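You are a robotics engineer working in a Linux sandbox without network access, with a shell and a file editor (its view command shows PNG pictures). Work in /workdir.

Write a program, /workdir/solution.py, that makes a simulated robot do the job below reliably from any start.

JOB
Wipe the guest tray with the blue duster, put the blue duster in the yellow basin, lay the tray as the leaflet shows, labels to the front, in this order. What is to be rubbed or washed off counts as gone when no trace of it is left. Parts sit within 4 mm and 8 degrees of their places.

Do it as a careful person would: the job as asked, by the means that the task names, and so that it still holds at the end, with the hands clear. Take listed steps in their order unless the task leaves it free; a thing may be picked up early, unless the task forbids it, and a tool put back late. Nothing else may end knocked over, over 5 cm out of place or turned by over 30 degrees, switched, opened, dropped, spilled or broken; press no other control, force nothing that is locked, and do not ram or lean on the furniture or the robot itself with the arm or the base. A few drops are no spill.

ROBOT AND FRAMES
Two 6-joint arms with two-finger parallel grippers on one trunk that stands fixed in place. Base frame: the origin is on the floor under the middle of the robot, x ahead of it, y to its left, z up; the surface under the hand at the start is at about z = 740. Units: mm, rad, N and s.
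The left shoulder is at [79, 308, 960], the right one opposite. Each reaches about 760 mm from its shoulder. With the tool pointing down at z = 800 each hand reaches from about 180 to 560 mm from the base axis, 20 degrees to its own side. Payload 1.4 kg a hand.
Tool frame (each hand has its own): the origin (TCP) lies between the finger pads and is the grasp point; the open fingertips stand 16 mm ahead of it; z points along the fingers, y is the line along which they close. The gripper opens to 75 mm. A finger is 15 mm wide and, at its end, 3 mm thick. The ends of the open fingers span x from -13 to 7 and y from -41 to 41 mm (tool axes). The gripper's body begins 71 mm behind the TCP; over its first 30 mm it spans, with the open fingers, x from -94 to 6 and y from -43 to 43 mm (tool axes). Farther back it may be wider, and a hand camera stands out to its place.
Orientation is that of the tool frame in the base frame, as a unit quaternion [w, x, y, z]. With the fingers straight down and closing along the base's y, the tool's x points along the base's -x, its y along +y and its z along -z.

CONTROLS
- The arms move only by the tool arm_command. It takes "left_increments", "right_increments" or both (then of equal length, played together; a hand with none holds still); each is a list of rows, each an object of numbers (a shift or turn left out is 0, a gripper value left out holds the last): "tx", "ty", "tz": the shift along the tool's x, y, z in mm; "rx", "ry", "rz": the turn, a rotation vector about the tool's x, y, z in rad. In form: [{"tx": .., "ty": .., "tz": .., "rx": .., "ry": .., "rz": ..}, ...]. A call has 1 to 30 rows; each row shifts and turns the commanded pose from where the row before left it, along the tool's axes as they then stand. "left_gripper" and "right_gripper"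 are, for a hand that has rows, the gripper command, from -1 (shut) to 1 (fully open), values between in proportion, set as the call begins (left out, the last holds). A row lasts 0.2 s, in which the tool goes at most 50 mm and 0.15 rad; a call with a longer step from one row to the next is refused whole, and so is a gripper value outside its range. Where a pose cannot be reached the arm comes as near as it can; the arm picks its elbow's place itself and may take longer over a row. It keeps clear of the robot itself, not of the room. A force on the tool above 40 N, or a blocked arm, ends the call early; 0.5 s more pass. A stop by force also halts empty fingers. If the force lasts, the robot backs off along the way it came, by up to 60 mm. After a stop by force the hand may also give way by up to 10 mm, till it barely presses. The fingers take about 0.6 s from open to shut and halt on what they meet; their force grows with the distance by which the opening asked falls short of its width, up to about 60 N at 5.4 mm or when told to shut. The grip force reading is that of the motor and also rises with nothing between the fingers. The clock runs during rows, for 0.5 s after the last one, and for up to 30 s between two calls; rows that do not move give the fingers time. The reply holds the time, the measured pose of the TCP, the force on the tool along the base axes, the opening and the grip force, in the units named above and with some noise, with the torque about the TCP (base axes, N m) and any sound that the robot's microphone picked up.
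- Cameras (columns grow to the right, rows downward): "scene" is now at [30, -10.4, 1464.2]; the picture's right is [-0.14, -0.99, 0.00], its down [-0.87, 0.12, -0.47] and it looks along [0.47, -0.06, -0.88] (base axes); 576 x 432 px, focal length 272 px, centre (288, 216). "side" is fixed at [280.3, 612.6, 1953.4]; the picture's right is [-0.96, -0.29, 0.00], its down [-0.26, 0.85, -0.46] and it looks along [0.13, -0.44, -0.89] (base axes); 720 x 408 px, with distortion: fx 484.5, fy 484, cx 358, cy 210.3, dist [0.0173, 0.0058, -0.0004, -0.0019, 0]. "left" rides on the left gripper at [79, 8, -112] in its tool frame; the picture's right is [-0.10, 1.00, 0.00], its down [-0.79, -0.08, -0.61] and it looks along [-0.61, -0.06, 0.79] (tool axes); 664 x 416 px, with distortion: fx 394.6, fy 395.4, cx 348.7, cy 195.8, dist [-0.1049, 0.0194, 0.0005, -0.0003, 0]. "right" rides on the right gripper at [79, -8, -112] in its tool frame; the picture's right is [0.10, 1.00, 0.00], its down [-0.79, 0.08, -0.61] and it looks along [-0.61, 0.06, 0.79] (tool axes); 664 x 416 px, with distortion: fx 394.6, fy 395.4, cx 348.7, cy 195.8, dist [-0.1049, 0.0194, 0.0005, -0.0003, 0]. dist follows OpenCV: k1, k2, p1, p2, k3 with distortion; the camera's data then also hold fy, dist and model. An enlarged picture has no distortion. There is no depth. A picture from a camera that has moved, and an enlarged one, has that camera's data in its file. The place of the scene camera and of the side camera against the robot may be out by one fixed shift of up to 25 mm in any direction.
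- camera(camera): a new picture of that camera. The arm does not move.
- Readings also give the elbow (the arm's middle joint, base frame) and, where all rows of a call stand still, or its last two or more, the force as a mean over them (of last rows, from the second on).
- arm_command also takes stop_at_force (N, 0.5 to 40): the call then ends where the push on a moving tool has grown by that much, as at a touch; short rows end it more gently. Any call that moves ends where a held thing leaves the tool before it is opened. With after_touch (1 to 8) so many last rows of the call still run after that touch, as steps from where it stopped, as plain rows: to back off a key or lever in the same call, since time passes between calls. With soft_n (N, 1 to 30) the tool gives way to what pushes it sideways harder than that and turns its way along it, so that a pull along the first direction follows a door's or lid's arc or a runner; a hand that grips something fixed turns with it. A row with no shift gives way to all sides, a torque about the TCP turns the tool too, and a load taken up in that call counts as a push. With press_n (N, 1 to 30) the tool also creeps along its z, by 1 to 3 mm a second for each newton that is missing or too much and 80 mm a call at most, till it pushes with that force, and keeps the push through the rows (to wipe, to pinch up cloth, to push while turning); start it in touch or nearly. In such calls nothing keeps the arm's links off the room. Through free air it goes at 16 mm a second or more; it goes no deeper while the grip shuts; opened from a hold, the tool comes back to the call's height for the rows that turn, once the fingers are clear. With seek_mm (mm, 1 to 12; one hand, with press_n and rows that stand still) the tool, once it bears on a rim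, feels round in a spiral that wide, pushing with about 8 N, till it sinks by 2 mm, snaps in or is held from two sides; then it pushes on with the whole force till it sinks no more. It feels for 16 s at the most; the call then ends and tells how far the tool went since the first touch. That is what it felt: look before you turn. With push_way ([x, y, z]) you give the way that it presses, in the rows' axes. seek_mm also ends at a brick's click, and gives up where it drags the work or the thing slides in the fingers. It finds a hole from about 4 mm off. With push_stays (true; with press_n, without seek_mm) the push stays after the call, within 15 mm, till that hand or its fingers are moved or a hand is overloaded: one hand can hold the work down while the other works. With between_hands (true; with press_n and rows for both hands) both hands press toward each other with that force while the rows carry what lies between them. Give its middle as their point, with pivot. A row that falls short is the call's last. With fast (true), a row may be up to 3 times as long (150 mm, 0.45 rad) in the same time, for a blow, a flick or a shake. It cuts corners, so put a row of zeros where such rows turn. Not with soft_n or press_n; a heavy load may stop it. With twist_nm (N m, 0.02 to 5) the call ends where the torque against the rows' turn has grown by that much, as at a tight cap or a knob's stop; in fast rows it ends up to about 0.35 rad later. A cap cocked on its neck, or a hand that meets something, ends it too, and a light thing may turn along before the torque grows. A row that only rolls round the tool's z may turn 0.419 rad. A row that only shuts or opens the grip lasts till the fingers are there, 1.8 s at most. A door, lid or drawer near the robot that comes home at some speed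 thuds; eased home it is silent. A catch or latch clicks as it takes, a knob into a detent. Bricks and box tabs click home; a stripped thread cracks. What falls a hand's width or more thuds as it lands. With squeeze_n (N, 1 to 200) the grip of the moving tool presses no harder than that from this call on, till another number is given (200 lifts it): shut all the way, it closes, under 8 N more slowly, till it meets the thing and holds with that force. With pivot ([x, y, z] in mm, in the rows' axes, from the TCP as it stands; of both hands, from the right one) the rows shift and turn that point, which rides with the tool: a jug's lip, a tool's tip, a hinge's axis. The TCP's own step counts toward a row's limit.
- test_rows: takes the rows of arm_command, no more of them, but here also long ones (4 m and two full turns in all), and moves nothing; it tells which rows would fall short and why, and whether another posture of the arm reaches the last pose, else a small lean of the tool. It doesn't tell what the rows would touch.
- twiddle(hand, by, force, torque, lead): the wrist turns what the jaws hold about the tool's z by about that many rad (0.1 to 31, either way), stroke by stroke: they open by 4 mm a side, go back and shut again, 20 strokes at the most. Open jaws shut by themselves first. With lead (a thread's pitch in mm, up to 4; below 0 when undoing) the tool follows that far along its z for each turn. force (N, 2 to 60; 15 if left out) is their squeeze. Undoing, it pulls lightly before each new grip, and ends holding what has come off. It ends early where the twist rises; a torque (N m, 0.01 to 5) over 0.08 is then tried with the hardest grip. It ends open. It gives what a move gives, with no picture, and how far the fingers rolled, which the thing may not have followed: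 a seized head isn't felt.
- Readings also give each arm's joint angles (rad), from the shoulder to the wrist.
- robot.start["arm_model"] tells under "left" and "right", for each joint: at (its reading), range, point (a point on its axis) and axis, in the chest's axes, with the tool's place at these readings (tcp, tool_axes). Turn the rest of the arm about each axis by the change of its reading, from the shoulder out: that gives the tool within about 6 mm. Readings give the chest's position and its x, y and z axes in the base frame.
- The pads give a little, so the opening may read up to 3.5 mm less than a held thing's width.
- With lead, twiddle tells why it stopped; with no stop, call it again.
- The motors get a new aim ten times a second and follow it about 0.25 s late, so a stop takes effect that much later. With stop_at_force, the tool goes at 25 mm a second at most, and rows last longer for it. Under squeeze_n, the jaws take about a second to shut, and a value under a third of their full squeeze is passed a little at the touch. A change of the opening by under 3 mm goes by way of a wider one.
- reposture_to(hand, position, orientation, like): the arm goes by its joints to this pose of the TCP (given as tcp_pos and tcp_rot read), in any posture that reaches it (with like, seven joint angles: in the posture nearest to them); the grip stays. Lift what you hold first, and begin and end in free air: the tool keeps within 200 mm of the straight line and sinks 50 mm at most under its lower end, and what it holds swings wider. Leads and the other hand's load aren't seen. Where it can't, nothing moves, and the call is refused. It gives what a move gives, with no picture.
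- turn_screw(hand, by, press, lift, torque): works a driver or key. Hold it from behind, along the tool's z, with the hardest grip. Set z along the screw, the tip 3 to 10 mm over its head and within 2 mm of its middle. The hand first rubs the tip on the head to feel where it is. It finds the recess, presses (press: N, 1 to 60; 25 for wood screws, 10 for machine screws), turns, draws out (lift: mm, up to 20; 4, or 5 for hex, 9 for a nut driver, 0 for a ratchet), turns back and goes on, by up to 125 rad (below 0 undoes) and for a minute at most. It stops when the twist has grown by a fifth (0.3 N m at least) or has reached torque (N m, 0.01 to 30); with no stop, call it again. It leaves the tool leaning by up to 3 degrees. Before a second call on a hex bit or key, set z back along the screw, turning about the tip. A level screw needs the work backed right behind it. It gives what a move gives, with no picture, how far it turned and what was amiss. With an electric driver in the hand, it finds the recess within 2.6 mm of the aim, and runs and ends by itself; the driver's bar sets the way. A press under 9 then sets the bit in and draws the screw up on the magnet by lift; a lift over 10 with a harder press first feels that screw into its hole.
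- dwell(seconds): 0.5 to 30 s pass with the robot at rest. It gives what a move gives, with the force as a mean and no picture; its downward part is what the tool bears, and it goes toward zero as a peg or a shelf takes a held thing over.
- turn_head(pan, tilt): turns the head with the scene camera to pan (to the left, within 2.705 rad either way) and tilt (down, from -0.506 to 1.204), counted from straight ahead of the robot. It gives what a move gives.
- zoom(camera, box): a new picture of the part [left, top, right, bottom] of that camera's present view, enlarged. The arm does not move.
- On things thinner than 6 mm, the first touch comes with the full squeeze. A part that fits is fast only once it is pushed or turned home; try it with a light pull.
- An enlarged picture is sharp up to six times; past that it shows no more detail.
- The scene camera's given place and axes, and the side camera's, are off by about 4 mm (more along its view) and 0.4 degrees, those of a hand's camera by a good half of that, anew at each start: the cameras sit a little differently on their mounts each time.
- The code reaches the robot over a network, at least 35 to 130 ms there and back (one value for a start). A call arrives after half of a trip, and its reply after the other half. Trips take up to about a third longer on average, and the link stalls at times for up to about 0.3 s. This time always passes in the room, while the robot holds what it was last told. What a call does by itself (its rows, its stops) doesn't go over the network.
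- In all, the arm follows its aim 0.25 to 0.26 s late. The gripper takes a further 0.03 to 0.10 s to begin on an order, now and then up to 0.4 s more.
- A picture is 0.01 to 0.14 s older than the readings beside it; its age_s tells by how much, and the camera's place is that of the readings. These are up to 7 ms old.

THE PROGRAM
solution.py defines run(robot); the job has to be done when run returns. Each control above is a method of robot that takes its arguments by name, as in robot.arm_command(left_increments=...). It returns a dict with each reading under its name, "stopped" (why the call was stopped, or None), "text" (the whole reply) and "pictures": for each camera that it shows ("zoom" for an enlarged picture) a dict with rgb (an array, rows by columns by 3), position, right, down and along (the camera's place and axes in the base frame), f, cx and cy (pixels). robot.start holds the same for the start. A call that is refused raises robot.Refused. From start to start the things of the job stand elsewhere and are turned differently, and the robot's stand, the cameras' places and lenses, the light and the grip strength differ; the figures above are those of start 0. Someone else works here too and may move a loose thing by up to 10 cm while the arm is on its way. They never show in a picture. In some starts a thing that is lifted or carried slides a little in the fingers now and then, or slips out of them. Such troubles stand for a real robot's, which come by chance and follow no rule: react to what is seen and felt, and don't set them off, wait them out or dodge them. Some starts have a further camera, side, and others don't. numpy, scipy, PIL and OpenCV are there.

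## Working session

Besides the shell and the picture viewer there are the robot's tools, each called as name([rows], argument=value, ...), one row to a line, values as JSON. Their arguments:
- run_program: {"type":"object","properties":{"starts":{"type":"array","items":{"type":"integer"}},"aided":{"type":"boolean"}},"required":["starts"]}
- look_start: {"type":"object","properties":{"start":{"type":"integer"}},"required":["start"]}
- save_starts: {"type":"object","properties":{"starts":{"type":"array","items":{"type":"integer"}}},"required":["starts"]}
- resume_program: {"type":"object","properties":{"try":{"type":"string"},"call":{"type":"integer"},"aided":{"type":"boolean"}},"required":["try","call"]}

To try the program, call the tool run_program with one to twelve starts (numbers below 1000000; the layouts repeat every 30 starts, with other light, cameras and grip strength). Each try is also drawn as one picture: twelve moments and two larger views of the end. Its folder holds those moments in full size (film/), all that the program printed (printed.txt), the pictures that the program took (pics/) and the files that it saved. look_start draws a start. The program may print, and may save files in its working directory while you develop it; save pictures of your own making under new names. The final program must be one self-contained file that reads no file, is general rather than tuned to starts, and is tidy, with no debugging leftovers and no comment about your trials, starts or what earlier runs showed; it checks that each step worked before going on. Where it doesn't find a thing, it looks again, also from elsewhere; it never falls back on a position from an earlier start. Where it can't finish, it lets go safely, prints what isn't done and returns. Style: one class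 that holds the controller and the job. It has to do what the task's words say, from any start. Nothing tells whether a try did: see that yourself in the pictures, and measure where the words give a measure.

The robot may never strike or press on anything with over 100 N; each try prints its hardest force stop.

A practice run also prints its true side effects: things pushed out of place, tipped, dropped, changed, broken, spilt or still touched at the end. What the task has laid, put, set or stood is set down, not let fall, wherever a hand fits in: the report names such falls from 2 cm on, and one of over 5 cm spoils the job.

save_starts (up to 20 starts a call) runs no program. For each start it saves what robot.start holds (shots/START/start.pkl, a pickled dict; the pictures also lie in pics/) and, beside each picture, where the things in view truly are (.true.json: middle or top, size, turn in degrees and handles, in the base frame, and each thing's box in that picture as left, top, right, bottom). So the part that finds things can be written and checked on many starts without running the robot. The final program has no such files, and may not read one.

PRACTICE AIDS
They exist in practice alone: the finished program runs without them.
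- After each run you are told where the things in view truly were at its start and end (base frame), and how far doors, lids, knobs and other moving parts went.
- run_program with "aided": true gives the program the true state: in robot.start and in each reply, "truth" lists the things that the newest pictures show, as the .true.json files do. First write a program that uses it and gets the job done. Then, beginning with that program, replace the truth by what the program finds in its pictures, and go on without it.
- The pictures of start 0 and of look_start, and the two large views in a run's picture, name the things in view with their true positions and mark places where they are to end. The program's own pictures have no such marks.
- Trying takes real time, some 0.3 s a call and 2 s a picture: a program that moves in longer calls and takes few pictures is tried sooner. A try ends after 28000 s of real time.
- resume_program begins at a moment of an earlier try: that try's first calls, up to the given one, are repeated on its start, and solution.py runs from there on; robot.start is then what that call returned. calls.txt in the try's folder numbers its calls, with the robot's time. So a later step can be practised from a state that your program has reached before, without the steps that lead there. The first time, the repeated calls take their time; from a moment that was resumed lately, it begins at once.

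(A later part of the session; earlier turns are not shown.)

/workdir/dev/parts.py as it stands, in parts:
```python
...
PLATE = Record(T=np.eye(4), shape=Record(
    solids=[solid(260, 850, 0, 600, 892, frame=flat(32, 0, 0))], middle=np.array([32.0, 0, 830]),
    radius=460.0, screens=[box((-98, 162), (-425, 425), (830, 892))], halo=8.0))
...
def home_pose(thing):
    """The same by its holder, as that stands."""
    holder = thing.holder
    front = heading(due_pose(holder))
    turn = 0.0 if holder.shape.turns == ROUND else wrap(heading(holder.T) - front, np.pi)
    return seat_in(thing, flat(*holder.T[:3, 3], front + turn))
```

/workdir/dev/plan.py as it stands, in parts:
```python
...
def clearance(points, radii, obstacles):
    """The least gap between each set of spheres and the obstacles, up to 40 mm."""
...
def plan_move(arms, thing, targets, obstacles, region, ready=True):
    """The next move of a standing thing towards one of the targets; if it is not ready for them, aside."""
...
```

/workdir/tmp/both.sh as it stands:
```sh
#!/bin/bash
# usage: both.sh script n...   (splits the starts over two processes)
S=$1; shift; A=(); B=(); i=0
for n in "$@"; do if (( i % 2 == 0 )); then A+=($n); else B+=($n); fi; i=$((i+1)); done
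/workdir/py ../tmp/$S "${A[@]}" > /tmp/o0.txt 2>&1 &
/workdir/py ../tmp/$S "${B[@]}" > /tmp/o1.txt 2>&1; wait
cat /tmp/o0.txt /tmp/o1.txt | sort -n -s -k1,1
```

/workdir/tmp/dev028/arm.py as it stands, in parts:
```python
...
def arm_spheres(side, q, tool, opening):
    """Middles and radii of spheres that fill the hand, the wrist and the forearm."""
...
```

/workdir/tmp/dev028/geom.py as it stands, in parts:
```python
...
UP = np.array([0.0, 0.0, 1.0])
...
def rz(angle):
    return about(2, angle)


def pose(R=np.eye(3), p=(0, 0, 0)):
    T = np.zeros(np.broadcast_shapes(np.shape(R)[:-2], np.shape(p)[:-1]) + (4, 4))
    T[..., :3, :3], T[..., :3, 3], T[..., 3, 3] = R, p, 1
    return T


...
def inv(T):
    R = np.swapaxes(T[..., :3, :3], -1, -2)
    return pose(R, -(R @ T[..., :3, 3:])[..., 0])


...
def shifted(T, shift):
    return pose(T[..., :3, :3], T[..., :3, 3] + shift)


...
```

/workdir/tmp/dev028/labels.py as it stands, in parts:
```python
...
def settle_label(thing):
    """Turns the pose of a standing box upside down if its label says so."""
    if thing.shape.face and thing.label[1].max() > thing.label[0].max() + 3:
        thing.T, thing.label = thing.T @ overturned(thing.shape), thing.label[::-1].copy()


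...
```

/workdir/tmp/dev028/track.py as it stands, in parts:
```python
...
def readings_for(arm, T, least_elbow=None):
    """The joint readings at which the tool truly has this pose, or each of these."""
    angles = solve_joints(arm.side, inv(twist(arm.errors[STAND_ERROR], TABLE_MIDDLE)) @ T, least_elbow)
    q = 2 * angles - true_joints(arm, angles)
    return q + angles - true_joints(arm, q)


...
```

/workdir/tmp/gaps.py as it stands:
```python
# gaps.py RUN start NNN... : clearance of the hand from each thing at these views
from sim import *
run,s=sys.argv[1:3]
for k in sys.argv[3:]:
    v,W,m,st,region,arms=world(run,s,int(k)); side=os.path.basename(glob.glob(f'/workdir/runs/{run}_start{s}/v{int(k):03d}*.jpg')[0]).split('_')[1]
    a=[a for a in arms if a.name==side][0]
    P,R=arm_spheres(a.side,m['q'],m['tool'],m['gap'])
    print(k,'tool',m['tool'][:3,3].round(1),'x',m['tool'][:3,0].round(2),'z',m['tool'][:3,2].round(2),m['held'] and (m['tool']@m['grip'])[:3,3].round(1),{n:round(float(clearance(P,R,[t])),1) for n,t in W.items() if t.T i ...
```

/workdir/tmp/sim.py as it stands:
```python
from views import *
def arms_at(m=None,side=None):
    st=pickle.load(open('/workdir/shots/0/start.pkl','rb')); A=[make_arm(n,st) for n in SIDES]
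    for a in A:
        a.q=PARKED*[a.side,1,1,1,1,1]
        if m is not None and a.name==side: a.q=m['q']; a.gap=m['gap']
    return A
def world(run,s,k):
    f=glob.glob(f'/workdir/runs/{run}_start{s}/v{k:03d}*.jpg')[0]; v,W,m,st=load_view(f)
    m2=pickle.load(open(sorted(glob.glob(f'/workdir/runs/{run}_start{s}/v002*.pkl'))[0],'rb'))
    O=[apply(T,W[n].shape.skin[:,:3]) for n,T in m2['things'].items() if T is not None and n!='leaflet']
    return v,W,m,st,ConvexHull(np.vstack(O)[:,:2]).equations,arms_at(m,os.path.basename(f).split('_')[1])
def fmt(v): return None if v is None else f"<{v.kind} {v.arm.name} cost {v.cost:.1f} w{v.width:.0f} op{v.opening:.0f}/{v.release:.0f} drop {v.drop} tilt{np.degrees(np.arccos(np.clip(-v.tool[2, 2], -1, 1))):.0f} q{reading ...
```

```bash
cd /workdir; cat > tmp/soapplan.py <<'EOF'
from sim import *
import time
for s in sys.argv[1:]:
    F=sorted(glob.glob(f'/workdir/runs/028_start{s}/v*_soap.jpg')); k=int(os.path.basename(F[0])[1:4])
    v,W,m,st,region,arms=world('028',s,k); t=W['soap']
    for p in W.values():
        if p.label is not None and p.T is not None: settle_label(p)
    obs=[x for x in st if x is not t]+[PLATE]; out=[]
    for turn in (0,np.pi):
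        t0=time.time(); mv=plan_move(arms,t,(home_pose(t)@pose(rz(turn)))[None],obs,region)
        tool=mv.target@inv(mv.grip); tool=shifted(tool,mv.drop*UP); P,R=arm_spheres(mv.arm.side,readings_for(mv.arm,tool),tool,mv.release)
        g=clearance(P[:,None],R[:,None],obs[:-1]); far=np.linalg.norm(P-tool[:3,3],axis=1)>60
        out.append(f"{mv.kind} {mv.arm.name[0]} c{mv.cost:.1f} w{mv.width:.0f} gap near {g[~far].min():.1f} far {g[far].min():.1f} {time.time()-t0:.1f}s")
    print(s,*out,sep=' | ')
EOF
tmp/both.sh soapplan.py $(seq 100 111)
```

```text
100 | lay l c3.2 w38 gap near 6.4 far 7.5 0.1s | lay l c2.7 w38 gap near 4.2 far 6.5 0.1s
101 | lay l c2.3 w38 gap near 6.9 far 9.2 0.2s | lay l c2.3 w38 gap near 6.9 far 9.2 0.2s
102 | lay l c3.5 w38 gap near 5.1 far 14.9 0.2s | set aside l c5.8 w58 gap near 40.0 far 40.0 3.6s
103 | lay l c5.7 w38 gap near 3.6 far 8.5 0.2s | set aside l c7.1 w38 gap near 40.0 far 40.0 3.4s
104 | set aside l c5.3 w38 gap near 40.0 far 40.0 3.2s | lay l c2.4 w38 gap near 5.8 far 8.2 0.1s
105 | lay l c2.1 w38 gap near 4.2 far 7.4 0.1s | lay l c2.1 w38 gap near 4.2 far 7.4 0.2s
106 | lay l c2.9 w38 gap near 4.7 far 9.7 0.1s | set aside l c5.7 w38 gap near 40.0 far 40.0 3.4s
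107 | set aside l c10.3 w58 gap near 40.0 far 40.0 2.7s | set aside l c10.3 w58 gap near 40.0 far 40.0 3.5s
108 | lay l c2.9 w38 gap near 6.9 far 9.6 0.1s | lay l c2.4 w38 gap near 5.8 far 7.0 0.1s
109 | lay l c2.7 w58 gap near 3.6 far 12.4 0.2s | lay l c2.3 w38 gap near 4.2 far 5.9 0.2s
110 | lay l c2.3 w38 gap near 5.8 far 9.9 0.2s | lay l c2.4 w58 gap near 3.8 far 8.9 0.1s
111 | set aside l c13.4 w58 gap near 40.0 far 40.0 4.1s | set aside l c13.4 w58 gap near 40.0 far 40.0 4.8s
```

```bash
cd /workdir; ./py ../tmp/gaps.py 028 109 146 147 148 149 150 151 | cut -c1-260; grep -n "SOAP\b" -i runs/028_start109/trace.txt | sed -n 1,5p >/dev/null; sed -n 878,935p runs/028_start109/trace.txt | cut -c1-210
```

```text
146 tool [371.8  65.8 804.5] x [-1.    0.02 -0.09] z [ 0.09  0.01 -1.  ] [382.1  65.9 780.3] {}
147 tool [379.1  61.7 785.9] x [-0.99 -0.   -0.11] z [ 0.11 -0.01 -0.99] [389.7  61.6 762.1] {'soap dish': 8.8, 'conditioner': -2.3, 'shower gel': 1.3, 'shampoo': 8.1, 'body lotion': 2.3}
148 tool [379.8  63.8 784.8] x [-0.99 -0.   -0.12] z [ 0.12  0.   -0.99] [390.8  64.1 761.1] {'soap dish': 8.8, 'conditioner': -1.9, 'shower gel': -0.1, 'shampoo': 7.0, 'body lotion': 2.6}
149 tool [370.5  65.  795.9] x [-1.   -0.01 -0.06] z [ 0.06 -0.   -1.  ] [380.2  65.6 771.6] {'conditioner': 6.8, 'shower gel': 5.7, 'shampoo': 11.5, 'body lotion': 10.1}
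150 tool [380.8  61.  785.7] x [-0.99 -0.01 -0.11] z [ 0.11 -0.01 -0.99] [391.4  61.  761.7] {'soap dish': 8.3, 'conditioner': -2.7, 'shower gel': 0.4, 'shampoo': 7.5, 'body lotion': 1.9}
151 tool [382.5  59.9 786. ] x [-0.99 -0.01 -0.11] z [ 0.11 -0.01 -0.99] [393.3  60.1 762.1] {'soap dish': 8.2, 'conditioner': -4.4, 'shower gel': 0.9, 'shampoo': 8.0, 'body lotion': 0.1}
lay( soap )
take( soap <lay left cost 2.4 w58 op75/64 tilt5 to [383.  65. 748.]> )
  #562 994.5 rep hand=left like=[-2.3541112589632522, 0.28724009782828563, 0.0, 1.613654273978677, 1.2297842962103465, 1.5570652966489908, 0.009983188021360887] tcp [-152.  518.  949.] lag [  6.  16. -21.  -4. 
  #563 1001.1 arm left_in=30 tcp [332. 447. 924.] lag [-406.  149.  -15. -156.   20.  527.] F [-0.4, 0.2, -0.5] gap 35.2 
  #564 1003.5 arm left_in=9 tcp [418. 328. 880.] lag [ -3.  10. -11. -11.   0.  13.] F [-2.5, 0.0, -0.5] gap 35.2 
  look v144_left_soap <sup 0.76 n277 [-0.3 -0.4  0.2] [ 1. -3.  1.]>  soap:1.26[ 0.3 -0.4] 
   label soap [0. 0.]
  #566 1005.5 arm left_gr=1.0 left_in=6 tcp [427. 313. 783.] lag [-2. 13.  6. -5. 10.  6.] F [-0.4, 0.2, 0.8] gap 75.1 
  look v145_left_soap <sup 0.93 n113 [0.5 0.3 0.6] [ 1. -1.  0.]>  soap:1.33[0.2 0.1] 
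   label soap [0. 0.]
  #568 1006.9 arm left_in=3 tcp [426. 315. 764.] lag [  8.  12.   8. -12.   8.  -4.] F [0.4, -0.6, 1.2] gap 75.1 
 settle -> 0
  #569 1009.1 arm squeeze=20.0 left_gr=-1.0 left_in=2 tcp [426. 316. 764.] lag [ 4. 12.  4. -7.  3. -2.] F [-0.3, -0.6, 2.4] gap 57.4 
 take -> True
put( <lay left cost 3.6 w57 op57/63 tilt5 to [384.  65. 748.]> )
  #570 1015.8 arm left_in=30 tcp [370.  53. 822.] lag [ -1.  37.  29. -59.  -5.  -5.] F [-0.1, 0.1, 0.4] gap 57.4 
  #571 1016.6 arm left_in=1 tcp [369.  53. 806.] lag [  1.  11.   6. -11.  -4.  -3.] F [0.3, 0.7, -0.1] gap 57.4 
  look v146_left_soap <sup 0.74 n470 [ 0.1 -0.8  0. ] [-3.  1. -0.]>  soap dish:1.21[0.3 0.4] 
   grip [ 1.   0.1 -0.5 -0.1 -0.2  0.2] KNOWN
  #573 1018.0 arm left_in=3 tcp [377.  50. 787.] lag [  9.  33.  19. -20.  17.  -1.] F [-0.7, -0.5, 5.1] gap 57.4 
  look v147_left_soap <sup 0.71 n429 [ 0.1  0.5 -1.2] [-1.  2.  1.]>  soap dish:1.16[ 0.8 -0.2] 
   grip [ 0.1 -0.  -0.3 -0.   0.1  0. ] 
  #575 1019.3 arm left_in=2 tcp [378.  52. 786.] lag [ 5. 43.  3. -7. 16.  1.] F [-2.7, 1.1, 6.4] gap 57.4 
  #576 1020.3 arm left_in=2 tcp [378.  52. 786.] lag [ 3. 46.  2. -4. 26. 10.] F [-2.7, -0.1, 6.5] gap 57.4 
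  #577 1021.3 arm left_in=2 tcp [378.  52. 786.] lag [ 2. 48.  2. -4. 28.  3.] F [-1.9, 0.8, 8.3] gap 57.4 
 settle -> 3
  look v148_left_soap <sup 0.72 n413 [-0.1 -0.5 -0.9] [-2.  1. -2.]>  soap dish:1.14[1.  0.3] 
   grip [-0.2  0.1 -0.1 -0.  -0.  -0. ] 
  #579 1022.6 arm left_in=2 tcp [377.  51. 786.] lag [ 5. 51.  2. -4. 29. -5.] F [-2.0, 0.6, 7.6] gap 57.4 
  #580 1023.6 arm left_in=2 tcp [378.  52. 786.] lag [ 1. 54.  2. -4. 33.  1.] F [-2.8, 0.9, 7.7] gap 57.4 
  #581 1024.6 arm left_in=2 tcp [378.  52. 786.] lag [ 3. 55.  5. -6. 35.  3.] F [-2.9, 0.9, 8.6] gap 57.4 
 settle -> 3
 line_up -> False
 put -> False
put( <lay left cost 4.6 w57 op57/63 tilt7 to [386.  66. 748.]> )
  #582 1030.9 arm left_in=11 tcp [368.  53. 798.] lag [ -3.  15.   5. -10.   9.  -6.] F [-0.4, -0.1, 0.3] gap 57.4 
  look v149_left_soap <sup 0.74 n462 [-0.5 -1.7 -0.1] [ 0. -1. -5.]>  soap dish:1.21[ 0.3 -0.1] 
   grip [-0.1  0.4  0.1 -0.   0.2 -0.1] 
  #584 1033.0 arm left_in=3 tcp [378.  48. 787.] lag [ -2.  50.  23. -25.   7.   1.] F [-1.5, 0.5, 9.2] gap 57.4 
  look v150_left_soap <sup 0.71 n423 [-0.1  0.3 -0.6] [0. 2. 1.]>  soap dish:1.13[0.5 0. ] 
   grip [ 0.3 -0.4  0.1  0.  -0.2  0.1] 
  #586 1034.2 arm left_in=2 tcp [378.  48. 786.] lag [ 1. 58. 11.  1. 14.  1.] F [-3.6, 1.3, 9.1] gap 57.4 
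  #587 1035.3 arm left_in=2 tcp [378.  48. 786.] lag [ 4. 63.  6.  8. 17.  3.] F [-2.8, 1.0, 9.7] gap 57.4 
  #588 1036.3 arm left_in=2 tcp [380.  48. 787.] lag [ 0. 61. 16.  2. 13.  3.] F [-4.1, 1.2, 11.8] gap 57.4 
 settle -> 3
  look v151_left_soap <sup 0.69 n415 [-0.2 -0.1 -0.6] [0. 1. 1.]>  soap dish:1.13[ 1.8 -0.2] 
   grip [-0.1  0.1 -0.1 -0.   0.  -0. ] 
  #590 1037.5 arm left_in=2 tcp [381.  48. 786.] lag [ 1. 67.  6. 12. 16. 11.] F [-2.5, 1.6, 10.7] gap 57.4 
 settle -> 3
 line_up -> False
 put -> False
put( <set aside left cost 5.4 w57 op57/75 tilt6 to [325. 285. 740.]> )
  #591 1045.0 arm left_in=21 tcp [314. 267. 775.] lag [  4.  16.  -1.  -6.  -5. -10.] F [-0.5, -0.5, 0.6] gap 57.4 
  look v152_left_soap <sup 0.87 n27 [0.3 0.4 0.2] [ 1. -1.  0.]> UNPLACED 
   grip [ 0.1 -0.1 -0.1  0.  -0.1 -0. ] 
  #593 1046.7 arm left_in=4 tcp [309. 266. 765.] lag [  5.  39.   5. -59.  -8.  -7.] F [-2.3, 1.1, 11.7] gap 57.4 
  #594 1048.3 arm left_gr=1.0 left_in=2 tcp [315. 267. 759.] lag [  3.  18.   5. -16.  -8.  -7.] F [0.4, -0.1, 0.5] gap 74.7 
  #595 1049.5 arm left_in=3 tcp [311. 266. 785.] lag [  1. -15. -13.  10.   5.  -0.] F [0.0, -0.3, -0.7] gap 74.7 
```

```bash
cd /workdir; (for n in 3 9 14; do timeout 250 python3 tmp/mock.py $n 0.12 2>&1 | tail -3 | cut -c1-250; done > /tmp/m0.txt &  for n in 5 12 21; do timeout 250 python3 tmp/mock.py $n 0.12 2>&1 | tail -3| cut -c1-250; done > /tmp/m1.txt; wait); cat /tmp/m0.txt /tmp/m1.txt
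```

```text
Not done: putting the duster in the basin, laying the soap dish, laying the soap, laying the back cover, laying the front cover
3 t 2025 cpu 81 88161132342331121616 carton rack:hook/l99 soap dish:set aside/l12 soap dish:set aside/l106 soap dish:set aside/l93 soap dish:set aside/l93 soap dish:set aside/l10 soap dish:lay/l7 soap dish:set aside/l10 soap dish:set aside/l93 soap d
Not done: laying the soap dish, laying the soap
9 t 1635 cpu 64 911612736143222122 dental kit:set aside/l5 vanity kit:set aside/l4 shower cap:set aside/l3 dental kit:set aside/l3 shower cap:set aside/l3 dental kit:set aside/l3 soap:set aside/l5 soap dish:set aside/r104 soap dish:set aside/l15 soap
Done: tray wiped, duster in the basin, tray laid.
14 t 982 cpu 37 11154231222121121 back coaster:set aside/r114 back coaster:set aside/r17 back coaster:lay/r7 front coaster:hook/r99 front coaster:set aside/r122 front coaster:set aside/r24 front coaster:lay/r9 back coaster:lay/r11 shower cap:set asid
Not done: laying the soap dish, laying the soap
5 t 1699 cpu 119 171641322453232221 back coaster:set aside/r20 back coaster:set aside/r12 back coaster:lay/r8 vanity kit:set aside/l3 shower cap:set aside/l3 dental kit:set aside/l5 conditioner:set aside/l4 shampoo:lay/l13 soap:set aside/l6 soap:set 
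Not done: laying the back cover
12 t 1381 cpu 23 132112111123112161 soap:lay/l7 back cover:set aside/r8 
Not done: laying the back cover, laying the front cover
21 t 1760 cpu 53 9111254611123111616 front coaster:set aside/r17 dental kit:set aside/l6 vanity kit:set aside/l4 dental kit:set aside/l3 shower cap:set aside/l3 vanity kit:set aside/l4 dental kit:set aside/l3 shower cap:set aside/l3 body lotion:set a
```

```bash
cd /workdir; cat tmp/mock.py
```

```text
# control-flow fuzz: perfect kinematics, faked vision with random failures
import sys,os,pickle,random,traceback,time
os.makedirs('/tmp/mock',exist_ok=True); os.chdir('/tmp/mock')
src=open('/workdir/solution.py').read()
src=src[:src.index('# ---- development only')]
s=int(sys.argv[1]); P=float(sys.argv[2]); V=len(sys.argv)>3; random.seed(s)
G={}; exec(compile(src,'solution.py','exec'),G); globals().update({k:v for k,v in G.items() if not k.startswith('__')})
start=pickle.load(open(f'/workdir/shots/{s}/start.pkl','rb'))
Tc,TR=pickle.load(open(f'/workdir/tmp/w{s}.pkl','rb')); TR={n:t for n,(t,i) in TR.items()}
class Robot:
    class Refused(Exception): pass
    def __init__(s): s.start=start; s.q={n:read_joints(start,n) for n in SIDES}; s.cmd={n:tool_pose(SIDES[n],s.q[n]) for n in SIDES}; s.gap={n:75. for n in SIDES}; s.t=0
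    def reply(s,stopped=None):
        r=dict(stopped=stopped,text='',clock=s.t)
        for n,k in SIDES.items():
            q=s.q[n]; r[n+'_joint angles']=[-k*q[0],q[1],0,q[2],q[3],np.pi/2-k*q[4],-k*q[5]]; r[n+'_tcp_pos']=tool_pose(k,q)[:3,3]; r[n+'_finger_gap']=s.gap[n]
        return r
    def go(s,n):
        q=solve_joints(SIDES[n],s.cmd[n])
        if np.isfinite(q).all(): s.q[n]=np.clip(s.q[n],q-FRICTION-SAG,q+FRICTION-SAG)
    def arm_command(s,**k):
        for n in SIDES:
            if n+'_gripper' in k:
                s.gap[n]=(k[n+'_gripper']+1)*37.5
                if s.gap[n]==0 and random.random()>P: s.gap[n]=cur[0]
            assert len(k.get(n+'_increments',[]))<=30
            for r in k.get(n+'_increments',[]):
                v=np.array([r[x] for x in ROW_KEYS]); assert np.isfinite(v).all() and np.linalg.norm(v[:3])<=50 and np.linalg.norm(v[3:])<=0.15
                s.cmd[n]=s.cmd[n]@pose(rot(v[3:]),v[:3]); s.go(n); s.t+=0.2
                if random.random()<P/150:
                    if random.random()<0.5: s.gap[n]=0.
                    return s.reply('stop')
        s.t+=0.7; return s.reply()
    def reposture_to(s,hand,position,orientation,like):
        if random.random()<P: raise s.Refused('no')
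        w,x,y,z=orientation; s.cmd[hand]=pose(Rotation.from_quat([x,y,z,w]).as_matrix(),position); s.go(hand); return s.reply()
    def turn_head(s,**k): pass
    def dwell(s,seconds): return s.reply()
    def camera(s,camera): return dict(pictures={camera:start['pictures'][camera]})
    def zoom(s,camera,box): return dict(pictures=dict(zoom={**start['pictures'][camera]}))
cur=[0]
_take=GuestTray.take
LOG=[]
def take(self,t,m): LOG.append(f'{t.name}:{m.kind}/{m.arm.name[0]}{getattr(m,"cost",99):.0f}') if hasattr(m,'kind') else 0; cur[0]=10. if t is self.duster else m.width; return _take(self,t,m)
GuestTray.take=take
_hk=GuestTray.hook
def hook(self,t,m):
    LOG.append(f'{t.name}:hook/{m.arm.name[0]}99'); _hk(self,t,m)
    if t.T is not None and random.random()>P: t.T=TR[t.name]=shifted(t.T,m.way*0.8)
GuestTray.hook=hook
_lg=GuestTray.let_go
def let_go(self,arm,T,o): TR[arm.held.name]=T; _lg(self,arm,T,o)
GuestTray.let_go=let_go
def fit(view,things,*a,**k):
    bad=random.random()<P/3
    return Record(step=np.zeros(6),information=np.zeros((6,6)),support=0.1 if bad else 0.9,count=300,each=[Record(T=t.T,doubt=1.,count=100,support=0.05 if random.random()<P/40 else 0.9) for t in things],motion=np.eye(4))
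def find(view,maps,missing,known,*a):
    for t in missing:
        if random.random()>P and TR.get(t.name) is not None:
            t.T=TR[t.name]
            if t.tries and random.random()<P*2 and t.T[2,3]<741: t.T=flat(*t.T[:2,3],TABLE,random.random()*6)@random.choice(t.shape.rests)
def find_tray(v,m,t): t.T=TR['tray']; v.T=Tc
def find_leaflet(v,t): t.T=TR['leaflet']
TR['duster']=TR['basin']@flat(0,0,4)
def read_label(v,t,s,r=0):
    if t.label is not None and random.random()<(0.6 if P else 1): t.label=t.label*0; t.label[0,len(t.name)%2 if t.shape is not BOTTLE else 17*len(t.name)%180]=20
G.update(fit=fit,find=find,find_tray=find_tray,find_leaflet=find_leaflet,read_label=read_label,find_duster=lambda v,k:None if random.random()<P else TR['duster'],
  duster_share=lambda *a:random.random()>P,find_marks=lambda *a:np.zeros((0,3)),colour_maps=lambda *a:1)
GuestTray.overview=lambda self,p=None: make_view(start['pictures']['scene'],self.head.T)
_f=GuestTray.run
def fin(self): _f(self); print(s,'t',round(self.robot.t),'cpu',round(time.process_time()),''.join(str(p.tries) for p in self.parts),*[l for l in LOG if V or 'aside' in l or 6<int(l.split('/')[-1][1:])<50 or int(l.split('/')[-1][1:])>=50],end=' ')
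GuestTray.run=fin
try: G['run'](Robot())
except Exception: print(s,traceback.format_exc()[-900:])
```

```bash
cd /workdir; time (for n in $(seq 0 2 29); do timeout 250 python3 tmp/mock.py $n 0 2>&1 | tr '\n' ' ' | cut -c1-330; echo; done > /tmp/m0.txt &  for n in $(seq 1 2 29); do timeout 250 python3 tmp/mock.py $n 0 2>&1 | tr '\n' ' '| cut -c1-330; echo; done > /tmp/m1.txt; wait); cat /tmp/m0.txt /tmp/m1.txt | sed 's/Done: tray wiped, duster in the basin, tray laid./OK/; s/set aside/A/g' | grep .
```

```text
OK 0 t 918 cpu 19 21111222111121211 carton rack:A/l5 vanity kit:A/l3 shower cap:A/l5 dental kit:A/l5 shampoo:lay/r8 soap:A/l6 front glass:A/r6 
OK 2 t 760 cpu 14 31111111111121121 carton rack:hook/l99 carton rack:A/l11 soap:A/l5 back cover:A/r10 
OK 4 t 815 cpu 13 11111112121121121 dental kit:A/l4 shower gel:A/l4 soap:A/l7 back cover:A/r7 
OK 6 t 827 cpu 17 11211221111222121 soap dish:A/l8 vanity kit:A/l4 shower cap:A/l3 body lotion:A/l3 soap:A/l6 back glass:A/r7 back cover:A/r6 
OK 8 t 817 cpu 10 11111121121111121 shower cap:A/l6 shower gel:A/l4 back cover:A/r7 
OK 10 t 747 cpu 9 11112211111111211 front coaster:hook/r99 vanity kit:A/l4 front glass:A/r7 
OK 12 t 1187 cpu 17 11111111111111111 
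OK 14 t 746 cpu 12 11112121111121111 front coaster:hook/r99 shower cap:A/l4 soap:A/l5 
OK 16 t 750 cpu 9 11111111111111211 back coaster:lay/r8 front glass:A/r6 
OK 18 t 726 cpu 9 11111121111111211 bottle stand:lay/l7 shower cap:A/l3 front glass:A/r7 
OK 20 t 731 cpu 9 11111112111112111 dental kit:A/l6 back glass:A/r8 
OK 22 t 1222 cpu 14 11111121211111111 shower cap:A/l5 conditioner:A/l5 
OK 24 t 784 cpu 12 11111111111121211 soap:A/l8 front glass:A/r6 
OK 26 t 759 cpu 10 11111211111211112 vanity kit:A/l4 body lotion:A/l4 front cover:A/r8 
OK 28 t 799 cpu 13 11211121111111221 soap dish:A/l8 shower cap:A/l5 front glass:A/r4 back cover:A/r6 
OK 1 t 825 cpu 10 11111112112111211 front coaster:lay/r7 dental kit:A/l4 shampoo:A/l5 front glass:A/l4 
OK 3 t 902 cpu 15 21211111212121121 carton rack:hook/l99 soap dish:A/l12 conditioner:A/l8 shampoo:A/l4 soap:A/l8 back cover:A/r8 
OK 5 t 932 cpu 19 11111222211122121 vanity kit:A/l3 shower cap:A/l3 dental kit:A/l5 conditioner:A/l4 shampoo:lay/l13 soap:A/l6 back glass:A/r6 back cover:A/r6 
OK 7 t 808 cpu 14 11111221111121122 front coaster:lay/r10 vanity kit:A/r5 shower cap:A/l4 soap:A/l6 back cover:A/r6 front cover:A/r6 
OK 9 t 756 cpu 14 11111112111121122 dental kit:A/l5 soap:A/l5 back cover:A/r6 front cover:A/r6 
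OK 11 t 731 cpu 11 11311111111111121 soap dish:hook/l99 soap dish:A/l10 back cover:A/r5 
OK 13 t 834 cpu 15 11211112111212111 soap dish:A/l13 dental kit:A/l5 body lotion:A/l4 back glass:A/r7 
OK 15 t 856 cpu 14 11111122121211231 shower cap:A/l4 dental kit:A/l7 shower gel:A/l5 body lotion:A/l4 front glass:A/r5 body lotion:borrow/r99 back cover:hook/r99 back cover:A/r7 
OK 17 t 807 cpu 16 11114121111121121 shower cap:A/l5 soap:A/l11 back cover:A/r7 
OK 19 t 799 cpu 11 11111122111111221 soap dish:lay/l7 back coaster:lay/r9 shower cap:A/l6 dental kit:A/r7 front glass:A/r6 back cover:A/r7 
OK 21 t 824 cpu 26 11112112111221111 front coaster:A/r17 dental kit:A/l6 body lotion:A/l4 soap:A/l13 
OK 23 t 747 cpu 10 11111122111111112 front coaster:lay/r10 shower cap:A/l3 dental kit:A/l4 front cover:A/r6 
OK 25 t 871 cpu 15 11111111121311231 soap dish:lay/l9 shower gel:A/l4 body lotion:A/l4 front glass:A/r5 body lotion:borrow/r99 back cover:hook/r99 back cover:A/r7 
OK 27 t 791 cpu 13 12211111111112111 bottle stand:A/l14 soap dish:A/l9 back glass:A/r5 
OK 29 t 1156 cpu 15 11111221111111111 vanity kit:A/l5 shower cap:A/l3 
real	3m40.541s
user	6m42.730s
sys	0m5.034s
```

```bash
cd /workdir; ./build.sh dev/debug.py; rm -rf tmp/dev029; cp -r dev tmp/dev029; df -h /workdir | tail -1; du -sh runs
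```

```text
3228 solution.py
/dev/vda        252G   14G   68G  17% /
12G	runs
```

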